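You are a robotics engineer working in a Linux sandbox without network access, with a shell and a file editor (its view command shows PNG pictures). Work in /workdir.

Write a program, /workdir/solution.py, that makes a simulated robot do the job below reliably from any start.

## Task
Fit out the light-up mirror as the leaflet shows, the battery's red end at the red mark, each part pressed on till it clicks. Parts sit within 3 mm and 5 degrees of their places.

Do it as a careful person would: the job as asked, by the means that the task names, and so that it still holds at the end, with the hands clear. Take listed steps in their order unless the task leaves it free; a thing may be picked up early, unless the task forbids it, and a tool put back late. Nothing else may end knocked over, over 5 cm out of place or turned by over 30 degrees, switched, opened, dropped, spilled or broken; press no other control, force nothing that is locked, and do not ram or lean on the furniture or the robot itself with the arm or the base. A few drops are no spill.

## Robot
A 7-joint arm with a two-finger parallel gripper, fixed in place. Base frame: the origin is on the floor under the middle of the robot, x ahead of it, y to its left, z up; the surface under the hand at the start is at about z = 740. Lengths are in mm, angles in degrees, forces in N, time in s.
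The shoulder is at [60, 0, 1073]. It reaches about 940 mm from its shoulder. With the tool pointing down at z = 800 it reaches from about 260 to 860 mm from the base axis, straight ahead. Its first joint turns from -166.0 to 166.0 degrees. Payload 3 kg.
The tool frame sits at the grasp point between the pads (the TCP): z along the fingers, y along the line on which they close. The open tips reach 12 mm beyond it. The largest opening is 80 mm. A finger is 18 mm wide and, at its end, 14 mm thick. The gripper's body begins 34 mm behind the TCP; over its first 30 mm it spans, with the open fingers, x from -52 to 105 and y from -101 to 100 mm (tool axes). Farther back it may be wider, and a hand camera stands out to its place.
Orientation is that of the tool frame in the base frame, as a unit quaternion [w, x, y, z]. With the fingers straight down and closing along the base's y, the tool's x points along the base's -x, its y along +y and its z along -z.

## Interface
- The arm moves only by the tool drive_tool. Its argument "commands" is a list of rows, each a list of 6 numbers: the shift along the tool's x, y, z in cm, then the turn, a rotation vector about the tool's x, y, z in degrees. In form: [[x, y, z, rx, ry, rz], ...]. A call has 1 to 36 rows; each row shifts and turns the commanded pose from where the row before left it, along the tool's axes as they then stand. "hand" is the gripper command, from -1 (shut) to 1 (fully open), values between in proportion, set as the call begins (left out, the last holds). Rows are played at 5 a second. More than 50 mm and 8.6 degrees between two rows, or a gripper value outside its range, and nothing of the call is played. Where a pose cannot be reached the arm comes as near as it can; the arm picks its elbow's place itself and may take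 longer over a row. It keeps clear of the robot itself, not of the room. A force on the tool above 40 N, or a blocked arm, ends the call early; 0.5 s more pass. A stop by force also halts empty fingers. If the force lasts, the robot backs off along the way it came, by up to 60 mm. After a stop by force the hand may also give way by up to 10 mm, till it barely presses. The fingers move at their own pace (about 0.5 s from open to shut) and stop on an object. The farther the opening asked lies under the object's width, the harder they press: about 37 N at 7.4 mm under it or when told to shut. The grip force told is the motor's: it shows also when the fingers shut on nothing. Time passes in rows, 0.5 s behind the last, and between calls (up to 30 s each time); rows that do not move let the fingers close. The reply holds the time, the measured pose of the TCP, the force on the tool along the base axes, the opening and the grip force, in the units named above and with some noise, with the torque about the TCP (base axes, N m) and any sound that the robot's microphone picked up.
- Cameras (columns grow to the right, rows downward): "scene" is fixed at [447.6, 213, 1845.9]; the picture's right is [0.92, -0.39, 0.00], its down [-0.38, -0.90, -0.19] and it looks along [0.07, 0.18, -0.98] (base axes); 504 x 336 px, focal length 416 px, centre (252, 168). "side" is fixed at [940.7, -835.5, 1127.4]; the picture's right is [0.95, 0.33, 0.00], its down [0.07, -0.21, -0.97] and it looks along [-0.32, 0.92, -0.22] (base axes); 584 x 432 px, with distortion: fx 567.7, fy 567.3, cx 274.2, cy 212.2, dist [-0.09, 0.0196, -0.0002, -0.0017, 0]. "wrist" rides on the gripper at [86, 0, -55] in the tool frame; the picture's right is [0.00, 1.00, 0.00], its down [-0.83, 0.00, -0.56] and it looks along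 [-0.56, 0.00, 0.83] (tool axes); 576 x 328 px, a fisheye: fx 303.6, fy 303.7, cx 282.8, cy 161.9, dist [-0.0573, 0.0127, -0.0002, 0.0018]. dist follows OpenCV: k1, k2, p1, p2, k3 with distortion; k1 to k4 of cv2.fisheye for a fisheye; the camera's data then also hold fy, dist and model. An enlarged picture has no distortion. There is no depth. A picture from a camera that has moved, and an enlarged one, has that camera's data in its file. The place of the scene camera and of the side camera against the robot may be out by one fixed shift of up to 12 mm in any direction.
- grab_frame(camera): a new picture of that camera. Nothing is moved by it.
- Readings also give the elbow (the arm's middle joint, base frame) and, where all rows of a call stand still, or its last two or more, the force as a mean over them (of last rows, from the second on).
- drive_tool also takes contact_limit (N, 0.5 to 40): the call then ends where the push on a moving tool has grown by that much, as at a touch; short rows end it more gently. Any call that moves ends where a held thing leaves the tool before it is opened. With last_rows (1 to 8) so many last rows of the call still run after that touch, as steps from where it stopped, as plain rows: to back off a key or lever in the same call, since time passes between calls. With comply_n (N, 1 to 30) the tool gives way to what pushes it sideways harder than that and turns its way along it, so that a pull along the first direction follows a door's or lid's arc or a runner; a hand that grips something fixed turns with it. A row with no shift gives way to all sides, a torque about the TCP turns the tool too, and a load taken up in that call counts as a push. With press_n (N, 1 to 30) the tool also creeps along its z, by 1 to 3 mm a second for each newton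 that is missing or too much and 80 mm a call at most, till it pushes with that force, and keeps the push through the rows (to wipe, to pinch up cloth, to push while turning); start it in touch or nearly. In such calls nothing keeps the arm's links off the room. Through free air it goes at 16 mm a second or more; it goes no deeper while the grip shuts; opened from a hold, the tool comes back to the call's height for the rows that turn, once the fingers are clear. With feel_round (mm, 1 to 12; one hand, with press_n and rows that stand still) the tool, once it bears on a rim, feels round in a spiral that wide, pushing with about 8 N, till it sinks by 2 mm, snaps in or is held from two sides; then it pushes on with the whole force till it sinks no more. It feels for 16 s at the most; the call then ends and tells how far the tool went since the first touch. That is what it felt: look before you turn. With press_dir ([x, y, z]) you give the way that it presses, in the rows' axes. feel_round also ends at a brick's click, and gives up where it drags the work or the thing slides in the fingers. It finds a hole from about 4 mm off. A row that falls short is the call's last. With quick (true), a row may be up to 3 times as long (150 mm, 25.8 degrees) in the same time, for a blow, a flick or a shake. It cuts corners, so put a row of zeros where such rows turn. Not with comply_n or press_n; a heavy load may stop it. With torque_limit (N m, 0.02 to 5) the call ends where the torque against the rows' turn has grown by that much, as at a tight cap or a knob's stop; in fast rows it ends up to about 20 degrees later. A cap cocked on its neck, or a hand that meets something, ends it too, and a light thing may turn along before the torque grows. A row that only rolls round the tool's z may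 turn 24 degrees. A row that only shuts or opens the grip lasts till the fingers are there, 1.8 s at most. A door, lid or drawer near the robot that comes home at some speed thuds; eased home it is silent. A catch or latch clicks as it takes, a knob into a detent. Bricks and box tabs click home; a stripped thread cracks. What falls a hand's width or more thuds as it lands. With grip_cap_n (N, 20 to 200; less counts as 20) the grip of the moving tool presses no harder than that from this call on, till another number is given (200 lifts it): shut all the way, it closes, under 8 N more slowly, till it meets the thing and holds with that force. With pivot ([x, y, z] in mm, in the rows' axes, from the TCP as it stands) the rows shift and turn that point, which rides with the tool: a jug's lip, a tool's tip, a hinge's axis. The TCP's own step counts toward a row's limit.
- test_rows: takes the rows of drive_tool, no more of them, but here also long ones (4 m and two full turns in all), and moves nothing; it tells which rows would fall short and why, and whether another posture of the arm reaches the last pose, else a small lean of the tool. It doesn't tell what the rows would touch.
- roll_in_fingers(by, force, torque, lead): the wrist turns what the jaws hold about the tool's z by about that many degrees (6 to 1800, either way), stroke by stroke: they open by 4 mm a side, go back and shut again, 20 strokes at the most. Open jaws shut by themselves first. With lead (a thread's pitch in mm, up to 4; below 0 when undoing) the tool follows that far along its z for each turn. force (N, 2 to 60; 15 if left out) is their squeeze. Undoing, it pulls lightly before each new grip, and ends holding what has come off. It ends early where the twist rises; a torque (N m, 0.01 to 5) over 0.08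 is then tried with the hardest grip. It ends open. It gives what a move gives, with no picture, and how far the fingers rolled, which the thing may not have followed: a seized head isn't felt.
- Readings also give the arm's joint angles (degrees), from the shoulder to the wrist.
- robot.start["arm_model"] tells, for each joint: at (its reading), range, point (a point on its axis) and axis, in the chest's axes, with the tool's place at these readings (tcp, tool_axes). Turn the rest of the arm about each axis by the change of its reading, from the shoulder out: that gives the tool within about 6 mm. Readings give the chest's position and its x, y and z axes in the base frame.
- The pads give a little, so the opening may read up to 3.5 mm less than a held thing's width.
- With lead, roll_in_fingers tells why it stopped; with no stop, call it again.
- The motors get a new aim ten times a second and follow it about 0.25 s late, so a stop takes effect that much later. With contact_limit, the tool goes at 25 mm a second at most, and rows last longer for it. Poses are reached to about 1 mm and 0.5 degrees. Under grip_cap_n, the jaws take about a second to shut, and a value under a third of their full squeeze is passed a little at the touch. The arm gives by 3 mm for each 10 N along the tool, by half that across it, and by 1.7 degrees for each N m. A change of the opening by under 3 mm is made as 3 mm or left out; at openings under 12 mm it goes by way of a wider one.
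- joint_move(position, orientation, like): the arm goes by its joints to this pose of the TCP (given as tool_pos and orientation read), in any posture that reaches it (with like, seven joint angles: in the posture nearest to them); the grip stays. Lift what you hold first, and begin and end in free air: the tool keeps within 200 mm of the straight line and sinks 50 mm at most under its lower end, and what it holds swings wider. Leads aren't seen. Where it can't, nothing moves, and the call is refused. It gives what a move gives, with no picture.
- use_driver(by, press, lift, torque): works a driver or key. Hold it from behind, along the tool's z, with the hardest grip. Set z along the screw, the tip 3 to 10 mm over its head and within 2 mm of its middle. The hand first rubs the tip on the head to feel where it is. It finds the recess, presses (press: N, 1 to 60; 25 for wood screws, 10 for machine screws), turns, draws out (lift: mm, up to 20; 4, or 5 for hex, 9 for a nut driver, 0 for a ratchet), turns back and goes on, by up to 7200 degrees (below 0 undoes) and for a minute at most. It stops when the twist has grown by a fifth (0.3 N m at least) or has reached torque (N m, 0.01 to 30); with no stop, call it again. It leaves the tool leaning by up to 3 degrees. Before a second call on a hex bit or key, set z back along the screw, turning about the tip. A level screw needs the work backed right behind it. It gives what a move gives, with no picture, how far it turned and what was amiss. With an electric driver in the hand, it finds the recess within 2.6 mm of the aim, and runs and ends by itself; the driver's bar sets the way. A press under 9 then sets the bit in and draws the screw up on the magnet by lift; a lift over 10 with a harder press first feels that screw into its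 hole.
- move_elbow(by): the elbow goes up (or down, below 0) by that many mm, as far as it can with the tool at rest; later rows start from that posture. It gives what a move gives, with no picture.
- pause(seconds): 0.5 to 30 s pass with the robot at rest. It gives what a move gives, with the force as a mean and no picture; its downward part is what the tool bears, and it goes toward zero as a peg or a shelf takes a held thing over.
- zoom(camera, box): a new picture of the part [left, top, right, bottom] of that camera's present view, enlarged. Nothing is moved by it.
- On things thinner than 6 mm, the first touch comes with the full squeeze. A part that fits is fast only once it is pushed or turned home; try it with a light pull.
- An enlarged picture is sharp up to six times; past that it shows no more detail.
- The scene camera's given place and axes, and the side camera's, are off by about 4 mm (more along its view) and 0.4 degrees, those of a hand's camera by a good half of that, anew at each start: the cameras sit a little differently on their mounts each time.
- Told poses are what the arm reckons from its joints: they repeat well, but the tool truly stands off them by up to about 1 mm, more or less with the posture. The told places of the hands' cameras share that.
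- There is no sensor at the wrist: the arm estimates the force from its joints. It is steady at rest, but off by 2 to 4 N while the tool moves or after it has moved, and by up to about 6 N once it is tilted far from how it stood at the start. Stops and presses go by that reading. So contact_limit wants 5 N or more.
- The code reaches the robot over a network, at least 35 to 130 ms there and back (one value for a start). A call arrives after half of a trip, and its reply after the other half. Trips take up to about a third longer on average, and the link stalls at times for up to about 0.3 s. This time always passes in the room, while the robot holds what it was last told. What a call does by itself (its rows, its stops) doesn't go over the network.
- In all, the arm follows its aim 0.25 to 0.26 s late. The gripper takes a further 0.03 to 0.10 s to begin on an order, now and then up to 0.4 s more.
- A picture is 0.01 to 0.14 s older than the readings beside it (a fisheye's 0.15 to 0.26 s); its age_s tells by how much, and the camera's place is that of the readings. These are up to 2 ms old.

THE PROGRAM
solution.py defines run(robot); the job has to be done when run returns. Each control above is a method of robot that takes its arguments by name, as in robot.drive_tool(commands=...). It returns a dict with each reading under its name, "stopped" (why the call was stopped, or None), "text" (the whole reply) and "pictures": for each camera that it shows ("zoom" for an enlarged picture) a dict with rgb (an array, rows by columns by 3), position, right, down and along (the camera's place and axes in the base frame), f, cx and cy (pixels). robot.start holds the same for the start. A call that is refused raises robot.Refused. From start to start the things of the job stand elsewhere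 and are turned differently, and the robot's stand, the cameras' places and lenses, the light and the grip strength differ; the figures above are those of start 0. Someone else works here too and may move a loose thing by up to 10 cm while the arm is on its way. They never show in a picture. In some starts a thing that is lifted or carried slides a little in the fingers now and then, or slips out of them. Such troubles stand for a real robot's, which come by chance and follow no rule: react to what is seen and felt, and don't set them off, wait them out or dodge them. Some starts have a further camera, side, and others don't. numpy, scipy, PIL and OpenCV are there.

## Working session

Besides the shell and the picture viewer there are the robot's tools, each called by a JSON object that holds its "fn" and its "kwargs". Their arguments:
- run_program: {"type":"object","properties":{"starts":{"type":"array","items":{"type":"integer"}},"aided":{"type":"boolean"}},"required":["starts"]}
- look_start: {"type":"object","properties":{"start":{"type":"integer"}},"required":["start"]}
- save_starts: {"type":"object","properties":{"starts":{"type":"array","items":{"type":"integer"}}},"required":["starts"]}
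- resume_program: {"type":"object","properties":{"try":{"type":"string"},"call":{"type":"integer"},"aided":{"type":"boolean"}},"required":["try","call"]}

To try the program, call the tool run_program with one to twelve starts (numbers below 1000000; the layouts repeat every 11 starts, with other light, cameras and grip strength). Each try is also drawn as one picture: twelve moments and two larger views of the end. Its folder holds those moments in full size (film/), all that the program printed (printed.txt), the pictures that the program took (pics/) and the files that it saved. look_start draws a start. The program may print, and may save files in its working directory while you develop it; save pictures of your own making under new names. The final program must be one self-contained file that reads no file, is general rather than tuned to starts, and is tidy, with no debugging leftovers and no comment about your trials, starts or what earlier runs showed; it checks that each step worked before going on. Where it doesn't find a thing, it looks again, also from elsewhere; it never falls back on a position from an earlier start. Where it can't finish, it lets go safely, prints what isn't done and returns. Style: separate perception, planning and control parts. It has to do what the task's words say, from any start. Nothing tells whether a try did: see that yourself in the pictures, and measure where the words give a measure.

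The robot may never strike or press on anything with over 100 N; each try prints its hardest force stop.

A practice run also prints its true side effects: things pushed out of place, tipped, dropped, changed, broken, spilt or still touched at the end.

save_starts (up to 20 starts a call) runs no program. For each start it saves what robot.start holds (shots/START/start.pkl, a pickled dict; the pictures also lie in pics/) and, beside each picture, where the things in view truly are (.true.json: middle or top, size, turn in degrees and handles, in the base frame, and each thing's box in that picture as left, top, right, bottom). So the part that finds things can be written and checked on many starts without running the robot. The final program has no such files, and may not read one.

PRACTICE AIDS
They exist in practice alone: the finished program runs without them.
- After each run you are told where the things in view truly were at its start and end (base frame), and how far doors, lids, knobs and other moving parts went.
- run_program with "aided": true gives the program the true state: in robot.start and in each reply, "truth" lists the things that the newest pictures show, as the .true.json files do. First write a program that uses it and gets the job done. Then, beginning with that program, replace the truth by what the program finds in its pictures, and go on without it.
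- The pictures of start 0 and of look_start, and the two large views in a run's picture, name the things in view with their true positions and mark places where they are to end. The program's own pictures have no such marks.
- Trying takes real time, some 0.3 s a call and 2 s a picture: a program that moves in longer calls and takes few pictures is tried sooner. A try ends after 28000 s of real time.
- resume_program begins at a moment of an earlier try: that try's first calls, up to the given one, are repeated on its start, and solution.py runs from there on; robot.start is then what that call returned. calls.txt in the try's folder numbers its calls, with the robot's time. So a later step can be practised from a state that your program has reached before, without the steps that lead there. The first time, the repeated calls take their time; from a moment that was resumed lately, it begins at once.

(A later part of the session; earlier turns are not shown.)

View /workdir/m1.png

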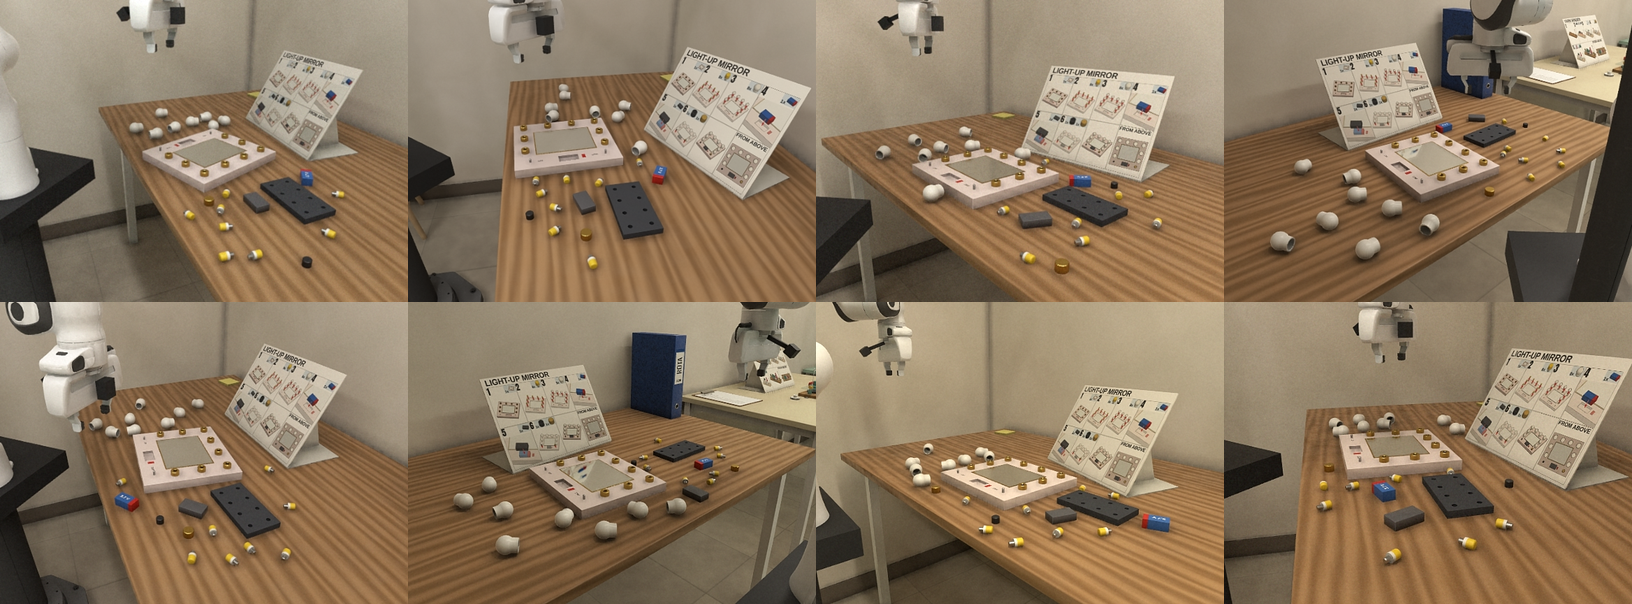

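```bash
cd /workdir && ls -la . dev runs shots | head -100 && cat dev/base.py
```

```text
.:
total 7908
drwxr-xr-x  7 agent agent    4096 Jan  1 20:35 .
drwxr-xr-x 22 root  root     4096 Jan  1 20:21 ..
-rw-r--r--  1 agent agent 2930141 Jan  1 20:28 all_scene.png
drwxr-xr-x  2 agent agent    4096 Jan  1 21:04 dev
-rw-r--r--  1 agent agent 1544650 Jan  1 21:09 m1.png
-rw-r--r--  1 agent agent 1690929 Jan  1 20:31 m2.png
-rw-r--r--  1 agent agent 1871488 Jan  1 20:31 m3.png
-rw-r--r--  1 agent agent     530 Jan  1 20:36 mont.py
drwxr-xr-x  2 agent agent    4096 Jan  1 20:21 pics
drwxr-xr-x 17 agent agent    4096 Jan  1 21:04 runs
drwxr-xr-x 13 agent agent    4096 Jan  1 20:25 shots
-rw-r--r--  1 agent agent   18008 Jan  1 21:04 solution.py
drwxr-xr-x  3 agent agent    4096 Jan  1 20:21 start0

dev:
total 20528
drwxr-xr-x 2 agent agent     4096 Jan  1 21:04 .
drwxr-xr-x 7 agent agent     4096 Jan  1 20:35 ..
-rw-r--r-- 1 agent agent     7746 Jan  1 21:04 base.py
-rw-r--r-- 1 agent agent      876 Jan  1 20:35 e1.py
-rw-r--r-- 1 agent agent     1156 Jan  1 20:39 e2.py
-rw-r--r-- 1 agent agent      987 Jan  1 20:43 e3.py
-rw-r--r-- 1 agent agent      555 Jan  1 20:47 e4.py
-rw-r--r-- 1 agent agent     1101 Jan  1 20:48 e5.py
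-rw-r--r-- 1 agent agent     1750 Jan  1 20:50 e6.py
-rw-r--r-- 1 agent agent     2349 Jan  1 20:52 e7.py
-rw-r--r-- 1 agent agent     2701 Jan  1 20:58 e8.py
-rw-r--r-- 1 agent agent      911 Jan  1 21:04 e9.py
-rw-r--r-- 1 agent agent     9351 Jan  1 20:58 fit.py
-rw-r--r-- 1 agent agent      467 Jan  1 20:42 m1.py
-rw-r--r-- 1 agent agent     1990 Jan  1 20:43 m2.py
-rw-r--r-- 1 agent agent     1407 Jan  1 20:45 m3.py
-rw-r--r-- 1 agent agent     1775 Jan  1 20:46 m4.py
-rw-r--r-- 1 agent agent     1860 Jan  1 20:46 m5.py
-rw-r--r-- 1 agent agent     2139 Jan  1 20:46 m6.py
-rw-r--r-- 1 agent agent    12396 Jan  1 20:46 obs.pkl
-rw-r--r-- 1 agent agent 20909599 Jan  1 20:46 parts.pkl
-rw-r--r-- 1 agent agent      559 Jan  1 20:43 tools.py

runs:
total 68
drwxr-xr-x 17 agent agent 4096 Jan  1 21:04 .
drwxr-xr-x  7 agent agent 4096 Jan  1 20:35 ..
drwxr-xr-x  3 agent agent 4096 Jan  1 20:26 002_start1
drwxr-xr-x  4 agent agent 4096 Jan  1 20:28 003_start0
drwxr-xr-x  4 agent agent 4096 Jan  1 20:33 004_start0
drwxr-xr-x  4 agent agent 4096 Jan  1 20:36 005_start0
drwxr-xr-x  4 agent agent 4096 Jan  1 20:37 006_start0
drwxr-xr-x  4 agent agent 4096 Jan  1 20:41 007_start0
drwxr-xr-x  4 agent agent 4096 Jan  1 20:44 008_start0
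drwxr-xr-x  4 agent agent 4096 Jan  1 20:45 009_start0
drwxr-xr-x  4 agent agent 4096 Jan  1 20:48 010_start0
drwxr-xr-x  4 agent agent 4096 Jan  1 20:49 011_start0
drwxr-xr-x  4 agent agent 4096 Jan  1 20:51 012_start0
drwxr-xr-x  4 agent agent 4096 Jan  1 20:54 013_start0
drwxr-xr-x  4 agent agent 4096 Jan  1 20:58 014_start0
drwxr-xr-x  4 agent agent 4096 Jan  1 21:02 015_start0
drwxr-xr-x  4 agent agent 4096 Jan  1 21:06 016_start0

shots:
total 52
drwxr-xr-x 13 agent agent 4096 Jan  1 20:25 .
drwxr-xr-x  7 agent agent 4096 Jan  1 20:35 ..
drwxr-xr-x  3 agent agent 4096 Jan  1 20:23 0
drwxr-xr-x  3 agent agent 4096 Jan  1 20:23 1
drwxr-xr-x  3 agent agent 4096 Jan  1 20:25 10
drwxr-xr-x  3 agent agent 4096 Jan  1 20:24 2
drwxr-xr-x  3 agent agent 4096 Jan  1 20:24 3
drwxr-xr-x  3 agent agent 4096 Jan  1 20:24 4
drwxr-xr-x  3 agent agent 4096 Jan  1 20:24 5
drwxr-xr-x  3 agent agent 4096 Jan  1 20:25 6
drwxr-xr-x  3 agent agent 4096 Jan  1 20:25 7
drwxr-xr-x  3 agent agent 4096 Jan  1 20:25 8
drwxr-xr-x  3 agent agent 4096 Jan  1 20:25 9
import numpy as np, cv2, pickle, time
from scipy.spatial.transform import Rotation

def unit(v):
    v = np.asarray(v, float)
    return v / np.linalg.norm(v, axis=-1, keepdims=True)
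def rot(axis, deg):
    return Rotation.from_rotvec(unit(axis) * np.radians(deg)).as_matrix()
def pose(R, p):
    T = np.eye(4); T[:3, :3] = R; T[:3, 3] = p
    return T
def tool_axes(yaw, pitch=0.0):
    """x (camera side) points to heading yaw; pitch>0 lowers the camera side."""
    return rot([0,0,1], yaw) @ rot([0,1,0], pitch) @ np.diag([1., -1., -1.])
def heading(deg):
    return np.array([np.cos(np.radians(deg)), np.sin(np.radians(deg)), 0.])

class Kin:
    def __init__(s, start):
        m = start['arm_model']; A = np.array(start['chest axes']); c = np.array(start['chest position'])
        s.q0 = np.radians(m['at']); s.lim = np.radians(m['range'])
        s.pts = c + np.array(m['point']) @ A; s.axes = unit(np.array(m['axis']) @ A)
        s.R0 = Rotation.from_matrix((np.array(m['tool_axes']) @ A).T).as_matrix(); s.p0 = c + np.array(m['tcp']) @ A
        s.K = np.array([np.cross(np.eye(3), a) for a in s.axes]); s.KK = s.K @ s.K
    def fk(s, q):
        n = len(q); R = np.tile(np.eye(3), (n,1,1)); t = np.zeros((n,3)); P = np.empty((n,7,3)); A = np.empty((n,7,3))
        d = q - s.q0
        for j in range(7):
            P[:,j] = R @ s.pts[j] + t; A[:,j] = R @ s.axes[j]
            R = R @ (np.eye(3) + np.sin(d[:,j])[:,None,None]*s.K[j] + (1-np.cos(d[:,j]))[:,None,None]*s.KK[j])
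            t = P[:,j] - R @ s.pts[j]
        return R @ s.R0, R @ s.p0 + t, P, A
    def ik(s, T, q, it=60, pull=0.15):
        q = q.copy(); lo, hi = s.lim[:,0]+.05, s.lim[:,1]-.05
        mid = s.lim.mean(1); half = (s.lim[:,1]-s.lim[:,0])/2
        for k in range(it):
            R,p,P,A = s.fk(q)
            e = np.concatenate([(T[:,:3,3]-p)/300, Rotation.from_matrix(T[:,:3,:3] @ R.transpose(0,2,1)).as_rotvec()],1)
            J = np.concatenate([np.cross(A, p[:,None]-P)/300, A],2).transpose(0,2,1)
            Jp = J.transpose(0,2,1) @ np.linalg.inv(J @ J.transpose(0,2,1) + 1e-3*np.eye(6))
            u = (q-mid)/half; g = -u**5*2; g[:,2] -= 0.6*q[:,2]
            g *= pull if k < it-12 else 0
            dq = (Jp @ (e - (J @ g[...,None])[...,0])[...,None])[...,0] + g
            dq /= np.maximum(1, np.abs(dq).max(1, keepdims=True)/0.35)
            q = np.clip(q+dq, lo, hi)
        return q, (np.linalg.norm(e[:,:3],axis=1)*300 < 1) & (np.linalg.norm(e[:,3:],axis=1) < .005)
    def solve(s, T):
        az = np.arctan2(T[1,3], T[0,3]-60)
        seeds = np.array([[az, .3, 0, 1.9, 0, 1.0, r] for r in np.radians([-160,-45,70])]+[[az+a,.6,-a,1.9,w,.8,r] for a in (-.7,.7) for w in (-1.5,1.5) for r in (-2,.5)])
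        q, ok = s.ik(np.tile(T,(len(seeds),1,1)), seeds)
        cost = (((q-s.lim.mean(1))/(s.lim[:,1]-s.lim[:,0])*2)**6).sum(1) + q[:,2]**2*.3 + 100*~ok
        i = cost.argmin()
        return q[i], ok[i]

class Cam:
    def __init__(s, d):
        s.rgb = d.get('rgb'); s.p = np.array(d['position'], float)
        s.R = Rotation.from_matrix(np.array([d['right'], d['down'], d['along']])).as_matrix()
        s.f = np.array([d['f'], d.get('fy', d['f'])]); s.c = np.array([d['cx'], d['cy']])
        s.model = d.get('model'); s.dist = np.array(d.get('dist', []), float)
    def project(s, P):
        X = (np.asarray(P, float) - s.p) @ s.R.T
        if s.model == 'fisheye':
            r = np.maximum(np.hypot(X[...,0], X[...,1]), 1e-9); t = np.arctan2(r, X[...,2]); k = s.dist
            xy = X[...,:2] * (t*(1+k[0]*t**2+k[1]*t**4+k[2]*t**6+k[3]*t**8)/r)[...,None]
        else:
            xy = X[...,:2] / X[...,2:]
            if s.model:
                k1,k2,p1,p2,k3 = s.dist; x,y = xy[...,0],xy[...,1]; r2 = x*x+y*y; g = 1+k1*r2+k2*r2**2+k3*r2**3
                xy = np.stack([x*g+2*p1*x*y+p2*(r2+2*x*x), y*g+p1*(r2+2*y*y)+2*p2*x*y],-1)
        return xy*s.f + s.c
    def ray(s, uv):
        xy = (np.asarray(uv,float)-s.c)/s.f
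        if s.model == 'fisheye':
            r = np.maximum(np.linalg.norm(xy,axis=-1),1e-9); t = r.copy(); k = s.dist
            for _ in range(10): t = r/(1+k[0]*t**2+k[1]*t**4+k[2]*t**6+k[3]*t**8)
            d = np.concatenate([xy*(np.sin(t)/r)[...,None], np.cos(t)[...,None]],-1)
        else:
            d = unit(np.concatenate([xy, np.ones_like(xy[...,:1])],-1))
        return d @ s.R
    def hit(s, uv, z):
        d = s.ray(uv); return s.p + d*((z-s.p[2])/d[...,2])[...,None]

class Bot:
    def __init__(s, robot):
        s.r = robot; s.last = robot.start; s.cmd = s.T; s.log = []; s.shots = []
        try: s.kin = Kin(robot.start)
        except KeyError: s.kin = Kin(pickle.load(open('/workdir/shots/0/start.pkl','rb')))
    @property
    def T(s):
        w,x,y,z = s.last['orientation']
        return pose(Rotation.from_quat([x,y,z,w]).as_matrix(), s.last['tool_pos'])
    def say(s, tag=''):
        l = s.last
        extra = [t for t in l['text'].split('\n') if t.split(':')[0] not in ('time_s','tool_pos','orientation','wrist_force','moment','finger_gap','grip_force','joint angles','elbow','chest position','chest axes') and not t.startswith(('joints allow','stopped in'))]
        print(tag, 't', l['time_s'], l['tool_pos'], 'F', l['wrist_force'], 'gap', l['finger_gap'], l['grip_force'], (l['stopped'] or '')[:30], [e for e in extra if 'mean' not in e])
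    def jump(s, T):
        q, ok = s.kin.solve(T); x,y,z,w = Rotation.from_matrix(T[:3,:3]).as_quat()
        if not ok: print('no ik')
        s.last = s.r.joint_move(position=T[:3,3].tolist(), orientation=[w,x,y,z], like=np.degrees(q).tolist())
        s.cmd = T
        if s.last['stopped']: s.say('JUMP STOPPED'); raise SystemExit
    def rows(s, Ts, step=40, turn=8):
        cur = s.cmd; out = []
        for T in Ts:
            rv = Rotation.from_matrix(cur[:3,:3].T @ T[:3,:3]).as_rotvec(); d = T[:3,3]-cur[:3,3]
            n = max(1, int(np.ceil(max(np.linalg.norm(d)/step, np.degrees(np.linalg.norm(rv))/turn))))
            for i in range(n):
                R = cur[:3,:3] @ Rotation.from_rotvec(rv*i/n).as_matrix()
                out.append([*(R.T @ d/n/10), *np.degrees(rv/n)])
            cur = T
        return [[float(v) for v in r] for r in out]
    def line(s, *Ts, step=40, turn=8, rest=0, **kw):
        s.last = s.r.drive_tool(commands=s.rows(Ts, step, turn)+[[0]*6]*rest, **kw)
        s.cmd = Ts[-1]
        if s.last['stopped'] or 'press_n' in kw: s.resync()
    def resync(s):
        s.cmd = pose(s.cmd[:3,:3], [s.cmd[0,3], s.cmd[1,3], s.T[2,3]])
    def goto(s, T, z=930):
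        s.line(pose(s.cmd[:3,:3],[*s.cmd[:2,3],max(z,s.cmd[2,3])])); s.jump(pose(T[:3,:3],[*T[:2,3],z])); s.line(T)
    def grip(s, gap, n=3, **kw):
        s.last = s.r.drive_tool(commands=[[0]*6]*n, hand=gap/40-1, **kw)
    def keep(s, r, name, tag):
        d = r['pictures'][name]; s.shots.append(dict(tag=tag, pic=d, T=s.T, truth=r.get('truth'), gap=s.last['finger_gap'])); return Cam(d)
    def grab(s, cam='wrist', tag=''):
        return s.keep(s.r.grab_frame(camera=cam), cam, tag)
    def zoom(s, box, cam='wrist', tag=''):
        if cam == 'wrist': box = np.clip(box, 0, [576,328,576,328])
        return s.keep(s.r.zoom(camera=cam, box=[float(b) for b in box]), 'zoom', tag)
    def zoom_at(s, c, P, k, cam='wrist', tag=''):
        h, w = c.rgb.shape[:2]; u, v = c.project(P); a, b = w/2/k, h/2/k
        u = np.clip(u, a, w-a); v = np.clip(v, b, h-b)
        return s.zoom([u-a, v-b, u+a, v+b], cam, tag)
    def view_pose(s, P, yaw, dist, pitch=-34):
        R = tool_axes(yaw, pitch); along = R @ np.array([-.5623,0,.827])
        return pose(R, np.asarray(P,float) - along*dist - R @ np.array([85.5,0,-55]))
    def save(s):
        pickle.dump(s.shots, open('shots.pkl','wb'))
```

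```bash
cd /workdir && cat dev/fit.py && cat dev/tools.py && cat dev/m6.py
```

```text
from scipy import ndimage
def apply(T, P): return np.asarray(P, float) @ T[:3,:3].T + T[:3,3]
def inv(T): return pose(T[:3,:3].T, -T[:3,:3].T @ T[:3,3])
def screw(x): return pose(Rotation.from_rotvec(np.radians(x[3:])).as_matrix(), x[:3])

class Lathe:
    """profile: list of smooth runs [(r,h),...], going from the bottom outward and up."""
    def __init__(s, *runs, n=48):
        rh, nn, sharp = [], [], []
        for run in runs:
            run = np.array(run, float); L = np.r_[0, np.cumsum(np.linalg.norm(np.diff(run,axis=0),axis=1))]
            t = np.linspace(0, L[-1], max(2, int(L[-1]/1.2)+1))
            p = np.stack([np.interp(t, L, run[:,k]) for k in (0,1)], 1)
            d = unit(np.gradient(p, axis=0))
            rh.append(p); nn.append(np.stack([d[:,1], -d[:,0]], 1)); sharp.append(sum(map(len, rh))-1)
        s.rh, nn = np.concatenate(rh), np.concatenate(nn); s.sharp = np.array(sharp[:-1], int)
        a = np.linspace(0, 2*np.pi, n+1); s.out = np.stack([np.cos(a), np.sin(a), 0*a], 1); up = np.array([0,0,1.])
        s.P = s.rh[:,None,:1]*s.out + s.rh[:,None,1:]*up; s.N = nn[:,None,:1]*s.out + nn[:,None,1:]*up
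        s.size = s.rh.max(0); s.low = s.rh[:,1].min()
        both = np.vstack([s.rh, s.rh[::-1]*[-1,1]]) + [s.size[0]+1, 1-s.low]
        m = np.zeros((int((s.size[1]-s.low+2)*10), int((2*s.size[0]+2)*10)), np.uint8)
        s.solid = cv2.erode(cv2.fillPoly(m, [np.round(both*10).astype(np.int32)], 1), np.ones((5,5))) > 0
    def holds(s, X):
        i = np.clip(((X[...,2]-s.low+1)*10).astype(int), 0, s.solid.shape[0]-1)
        j = np.clip(((np.hypot(X[...,0],X[...,1])+s.size[0]+1)*10).astype(int), 0, s.solid.shape[1]-1)
        return s.solid[i,j]
    def contour(s, eye):
        f = ((eye-s.P)*s.N).sum(-1); pts, tan = [], []
        smooth = np.ones(len(f)-1, bool); smooth[s.sharp] = False
        for a, b in (((slice(None), slice(0,-1)), (slice(None), slice(1,None))), (np.flatnonzero(smooth), np.flatnonzero(smooth)+1)):
            m = f[a]*f[b] < 0; w = (f[a][m]/(f[a][m]-f[b][m]))[:,None]
            P = s.P[a][m]*(1-w)+s.P[b][m]*w; N = s.N[a][m]*(1-w)+s.N[b][m]*w
            pts.append(P); tan.append(np.cross(N, eye-P))
        for i in s.sharp:
            m = (np.maximum(f[i], f[i+1]) > 0)[:-1]
            pts.append(s.P[i,:-1][m]); tan.append(np.cross([0,0,1.], s.out[:-1][m]))
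        P, t = np.concatenate(pts), unit(np.concatenate(tan))
        seen = ~s.holds(P[:,None] + unit(eye-P)[:,None]*np.arange(.6, 45, 1.2)[:,None]).any(1)
        return P[seen], t[seen]

class Wire:
    """segments (a, b, normals of the faces that meet there)"""
    def __init__(s, segs, step=1.5):
        P, t, N = [], [], []
        for a, b, n1, n2 in segs:
            a, b = np.array(a,float), np.array(b,float); k = max(2, int(np.linalg.norm(b-a)/step))
            for w in np.linspace(0,1,k+2)[1:-1]: P.append(a+(b-a)*w); t.append(unit(b-a)); N.append([n1,n2])
        s.P, s.t, s.N = np.array(P), np.array(t), np.array(N, float)
    def contour(s, eye):
        m = (np.einsum('ik,ijk->ij', eye-s.P, s.N) > 0).any(1)
        return s.P[m], s.t[m]
def rect(cx, cy, w, h, z):
    c = [(cx+a*w/2, cy+b*h/2, z) for a,b in ((-1,-1),(1,-1),(1,1),(-1,1))]; up=(0,0,1)
    return [(c[i], c[(i+1)%4], up, up) for i in range(4)]
def box_edges(w, h, z):
    lo, hi = rect(0,0,w,h,0), rect(0,0,w,h,z); n = [(0,-1,0),(1,0,0),(0,1,0),(-1,0,0)]
    return hi + [(lo[i][0], lo[i][1], n[i], n[i]) for i in range(4)] + [(lo[i][0], hi[i][0], n[i], n[i-1]) for i in range(4)]
def arc(r0, h0, r, a, b): 
    t = np.radians(np.linspace(a, b, 40)); return np.stack([r0+r*np.cos(t), h0+r*np.sin(t)], 1).tolist()

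def sample(img, uv):
    m = (uv.reshape(len(uv), -1, 2)-0.5).astype(np.float32)
    return cv2.remap(img, m, None, cv2.INTER_LINEAR, borderMode=cv2.BORDER_REPLICATE).reshape(uv.shape[:-1]+img.shape[2:])

def trace(c, P, t, reach):
    """edge strength along the normals, px offsets"""
    if not hasattr(c, 'tone'): c.tone = cv2.GaussianBlur(np.log(c.rgb.astype(np.float32)+25), (0,0), .7)
    uv = c.project(P); d = unit(c.project(P+.1*t)-uv); n = d[:,::-1]*[1,-1]
    k = int(np.ceil(reach))+2; s = np.arange(-k-1, k+2)
    prof = sample(c.tone, uv[:,None,None] + n[:,None,None]*s[:,None,None] + d[:,None,None]*np.array([-2,-1,0,1,2.])[:,None]).mean(2)
    g = np.linalg.norm(prof[:,2:]-prof[:,:-2], axis=-1)
    return uv, n, g, k

def peaks(g, k, want, within):
    pk = np.zeros_like(g, bool); pk[:,1:-1] = (g[:,1:-1] >= g[:,:-2]) & (g[:,1:-1] > g[:,2:])
    sc = pk*g/(g+.15)*np.exp(-.5*((np.arange(g.shape[1])-k-want[:,None])/within)**2)
    j = sc.argmax(1).clip(1, g.shape[1]-2); i = np.arange(len(g)); a,b,cc = g[i,j-1], g[i,j], g[i,j+1]
    return j-k + np.clip(.5*(a-cc)/np.minimum(a-2*b+cc, -1e-9), -1, 1), b*(sc[i,j] > 1e-3)

def inside(c, P, m=4):
    uv = c.project(P); h, w = c.rgb.shape[:2]
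    return (uv > m).all(1) & (uv < [w-m, h-m]).all(1) & ((P-c.p) @ c.R[2] > 10)

def draw(c, items, k=1):
    im = cv2.resize(c.rgb, None, fx=k, fy=k, interpolation=cv2.INTER_CUBIC)
    for shape, T in items:
        P, t = shape.contour(apply(inv(T), c.p)); P = apply(T,P); P = P[inside(c,P)]
        for u,v in c.project(P)*k: cv2.circle(im, (int(u),int(v)), 1, (255,0,255), -1)
    return im

def fit(cams, shape, place, x, span, rounds=3):
    x = np.array(x, float); span = np.array(span, float); span0 = span.copy(); D = len(x)
    m = {1:41, 2:21, 3:13, 4:9, 5:7}[D]
    grid = np.stack(np.meshgrid(*[np.linspace(-1,1,m)]*D), -1).reshape(-1,D)
    for it in range(rounds+2):
        T = place(x); score = 0; rows = []
        for c in cams:
            P, t = shape.contour(apply(inv(T), c.p)); ok = inside(c, apply(T,P)); P, t = P[ok], t[ok]
            W = apply(T,P); uv = c.project(W)
            dj = np.stack([(c.project(apply(place(x+.05*e),P))-uv)/.05 for e in np.eye(D)],-1)
            reach = min(120, max(4, np.percentile(np.linalg.norm(dj*span,axis=1).sum(1), 80))) if it < rounds else 4
            uv, n, g, k = trace(c, W, t@T[:3,:3].T, reach); J = np.einsum('ik,ikd->id', n, dj)
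            if it < rounds:
                wid = max(1., np.median(np.abs(J*span).sum(1))/(m-1))
                r = g/(g+.15); r = r - ndimage.minimum_filter1d(r, 9, axis=1)
                r = ndimage.gaussian_filter1d(ndimage.maximum_filter1d(r, int(wid)*2+1, axis=1), wid*.6, axis=1); r[:,[0,-1]] = r.mean()
                j = np.clip(np.rint((grid*span) @ J.T + k).astype(int), 0, 2*k)
                score = score + r[np.arange(len(J)), j].sum(1)
            else:
                o, w = peaks(g, k, np.zeros(len(g)), 2.); rows.append((J, o, w))
        if it < rounds: x = x + grid[score.argmax()]*span; span = span*.4
        else:
            J, o, w = [np.concatenate(v) for v in zip(*rows)]; dx = np.zeros(D)
            for _ in range(6):
                ww = (w/(w+.1))**2/(1+((o-J@dx)/1.)**2)
                dx = np.linalg.solve((J.T*ww)@J + np.diag(4/span0**2), (J.T*ww)@o)
            x = x+dx
    return x, float(np.mean((np.abs(o-J@dx) < 1.5) & (w > .06)))
LA=Lathe([(0,-10),(3.35,-10)],[(3.35,-10),(4.35,-9)],[(4.35,-9),(4.35,0)],[(4.35,0),(8,0)],[(8,0),(8,5)],[(7.8,5),(7.8,14)]+arc(3.8,14,4,0,90)+[(0,18)])
GL=Lathe([(12,-16),(12,-26)],[(12,-26),(15,-26)],[(15,-26),(15,-12.3)]+arc(0,0,19.4,-39,90))
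HE0=np.array([1.04,-.95,-2.05,-.19,-.3,.05])
def fixcam(c):
    C=pose(c.R.T,c.p)@screw(HE0); c.p=C[:3,3]; c.R=C[:3,:3].T; return c
def up(T,dz): return pose(T[:3,:3],T[:3,3]+[0,0,dz])
def look(b,P,k=4,tag=''):
    b.last=b.r.pause(seconds=.5)
    T=b.T; d=dict(b.r.start['pictures']['wrist']) if 'wrist' in b.r.start.get('pictures',{}) else dict(f=303.6,fy=303.7,cx=282.8,cy=161.9,dist=[-0.0573,0.0127,-0.0002,0.0018],model='fisheye')
    d.update(position=apply(T,[85.5,0,-55]),right=T[:3,1],down=T[:3,:3]@[-.827,0,-.5623],along=T[:3,:3]@[-.5623,0,.827])
    u,v=Cam(d).project(P); a=164/k*1.2
    return fixcam(b.zoom([u-a,v-a,u+a,v+a],tag=tag))
def lying(x,z=748,tilt=90): return pose(rot([0,0,1],x[2])@rot([0,1,0],tilt),[x[0],x[1],z])
def side(b,P,k=6,tag='side'):
    S=pickle.load(open('/workdir/shots/0/start.pkl','rb')); c=Cam(S['pictures']['side']); b.zoom_at(c,P,k,'side',tag)
def show(name,c,items): cv2.imwrite(name+'.png',draw(c,items)[...,::-1])
FR0=pose(rot([0,0,1],-45.43),[490.45,361.26,766])
SOCK=Lathe([(11.5,0),(11.5,11)],[(11.5,11),(10.5,12)],[(10.5,12),(5.75,12)],[(5.75,12),(4.75,11)],[(4.75,11),(4.75,0)])
def flat(x,z): return pose(rot([0,0,1],x[2] if len(x)>2 else 0),[x[0],x[1],z])
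def refit_frame(b,F):
    b.goto(b.view_pose(F[:3,3],200,300,-20),z=960); pts=[]; M=[(-116,100),(-116,-46),(116,27)]
    for m in M:
        W=apply(F,[*m,0]); c=look(b,W,5,'sock'); x,q=fit([c],SOCK,lambda x:flat(x,766),W[:2],[7,7],4); pts.append(x)
    M=np.array(M,float); pts=np.array(pts); A=M-M.mean(0); B=pts-pts.mean(0)
    a=np.degrees(np.arctan2((A[:,0]*B[:,1]-A[:,1]*B[:,0]).sum(),(A*B).sum())); o=pts.mean(0)-rot([0,0,1],a)[:2,:2]@M.mean(0)
    F=flat([*o,a],766); print('frame',o.round(2),round(a,2),(apply(F,np.c_[M,M[:,0]*0])[:,:2]-pts).round(2).tolist()); return F
def push(b,G,depth,H=None,tag=''):
    b.line(up(G,-depth),step=1,contact_limit=7); b.say(tag+' touch'); print('   above',(b.T[:3,3]-G[:3,3]).round(1))
    b.line(up(b.cmd,-14),step=.5,contact_limit=30); b.say(tag+' press'); print('   above',(b.T[:3,3]-G[:3,3]).round(1))
import sys, json, glob, os
sys.path.insert(0,'/workdir/dev')
from base import *
def load(png):
    d=json.load(open(png[:-4]+'.json')); d['rgb']=cv2.imread(png)[...,::-1].copy(); return d
def ortho(c,O,eu,ev,hw,hh,s):
    u=np.arange(-hw,hw+1e-6,1/s); v=np.arange(hh,-hh-1e-6,-1/s)
    P=np.asarray(O,float)+u[None,:,None]*eu+v[:,None,None]*ev
    uv=c.project(P).astype(np.float32)-0.5
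    return cv2.remap(c.rgb,uv[...,0],uv[...,1],cv2.INTER_LINEAR)
def save(f,im): cv2.imwrite(f,np.ascontiguousarray(im[...,::-1]))
exec(open('/workdir/dev/fit.py').read())
from m5 import *
D=pickle.load(open('dev/parts.pkl','rb'))
def cyl(r,h,c=1): return Lathe([(r,0),(r,h-c)],[(r,h-c),(r-c,h)],[(r-c,h),(0,h)])
def S(a,b,c): return np.diag([a,b,c,1.])
ims=[]
for n,x0,(w,h,z) in (('battery',[587,197,-147],(52,26,16)),('cover',[733,80,-70],(58,32,16))):
    best=max((fit(D[n],Wire(box_edges(w,h,z)),lambda x:pose(rot([0,0,1],x[2]),[x[0],x[1],740]),[x0[0],x0[1],x0[2]+a],[10,10,12],5) for a in (-15,0,15)),key=lambda r:r[1]); x=best[0]
    for k in range(3):
        y,q=fit(D[n],Wire(box_edges(w,h,z)),lambda y:pose(rot([0,0,1],x[2]),[y[0],y[1],740])@S(1+y[2]/w,1+y[3]/h,1+y[4]/z),[x[0],x[1],0,0,0],[2,2,3,3,3],3)
        w,h,z=w+y[2],h+y[3],z+y[4]
        x,q=fit(D[n],Wire(box_edges(w,h,z)),lambda x:pose(rot([0,0,1],x[2]),[x[0],x[1],740]),[y[0],y[1],x[2]],[1,1,2])
    print(n,x.round(1),round(w,1),round(h,1),round(z,1),q)
    ims.append(draw(D[n][1],[(Wire(box_edges(w,h,z)),pose(rot([0,0,1],x[2]),[x[0],x[1],740]))]))
for n,x,(r,z) in (('knob',[690,178],(11,16)),('button',[667,286],(8,14))):
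    x,q=fit(D[n],cyl(r,z),lambda x:pose(np.eye(3),[x[0],x[1],740]),x,[10,10],4)
    for k in range(3):
        y,q=fit(D[n],cyl(r,z),lambda y:pose(np.eye(3),[y[0],y[1],740])@S(1+y[2]/r,1+y[2]/r,1+y[3]/z),[x[0],x[1],0,0],[2,2,2,3]); x=y[:2]; r+=y[2]; z+=y[3]
    print(n,x.round(1),round(2*r,1),round(z,1),q); ims.append(draw(D[n][2],[(cyl(r,z),pose(np.eye(3),[x[0],x[1],740]))]))
GL=Lathe([(12,-16),(12,-26.5)],[(12,-26.5),(15.1,-26.5)],[(15.1,-26.5),(15.1,-12.3)]+arc(0,0,19.5,-39,90))
pl=lambda x:pose(rot([0,0,1],x[3])@rot([0,1,0],x[4]),x[:3])
x,q=fit(D['globe'],GL,pl,[266,479,759,-51,85],[4,4,2,6,6],4); print('globe',x.round(1),q); ims.append(draw(D['globe'][1],[(GL,pl(x))]))
LA=Lathe([(0,-10),(3.35,-10)],[(3.35,-10),(4.35,-9)],[(4.35,-9),(4.35,0)],[(4.35,0),(8,0)],[(8,0),(8,5)],[(7.8,5),(7.8,14)]+arc(3.8,14,4,0,90)+[(0,18)])
x,q=fit(D['lamp'],LA,pl,[631,141.5,748,156,90],[4,4,2,6,6],4); print('lamp',x.round(1),q); ims.append(draw(D['lamp'][1],[(LA,pl(x))]))
ims=[cv2.resize(i,(450,450),interpolation=cv2.INTER_AREA) for i in ims]
save('m1.png',np.vstack([np.hstack(ims[:3]),np.hstack(ims[3:])]))
```

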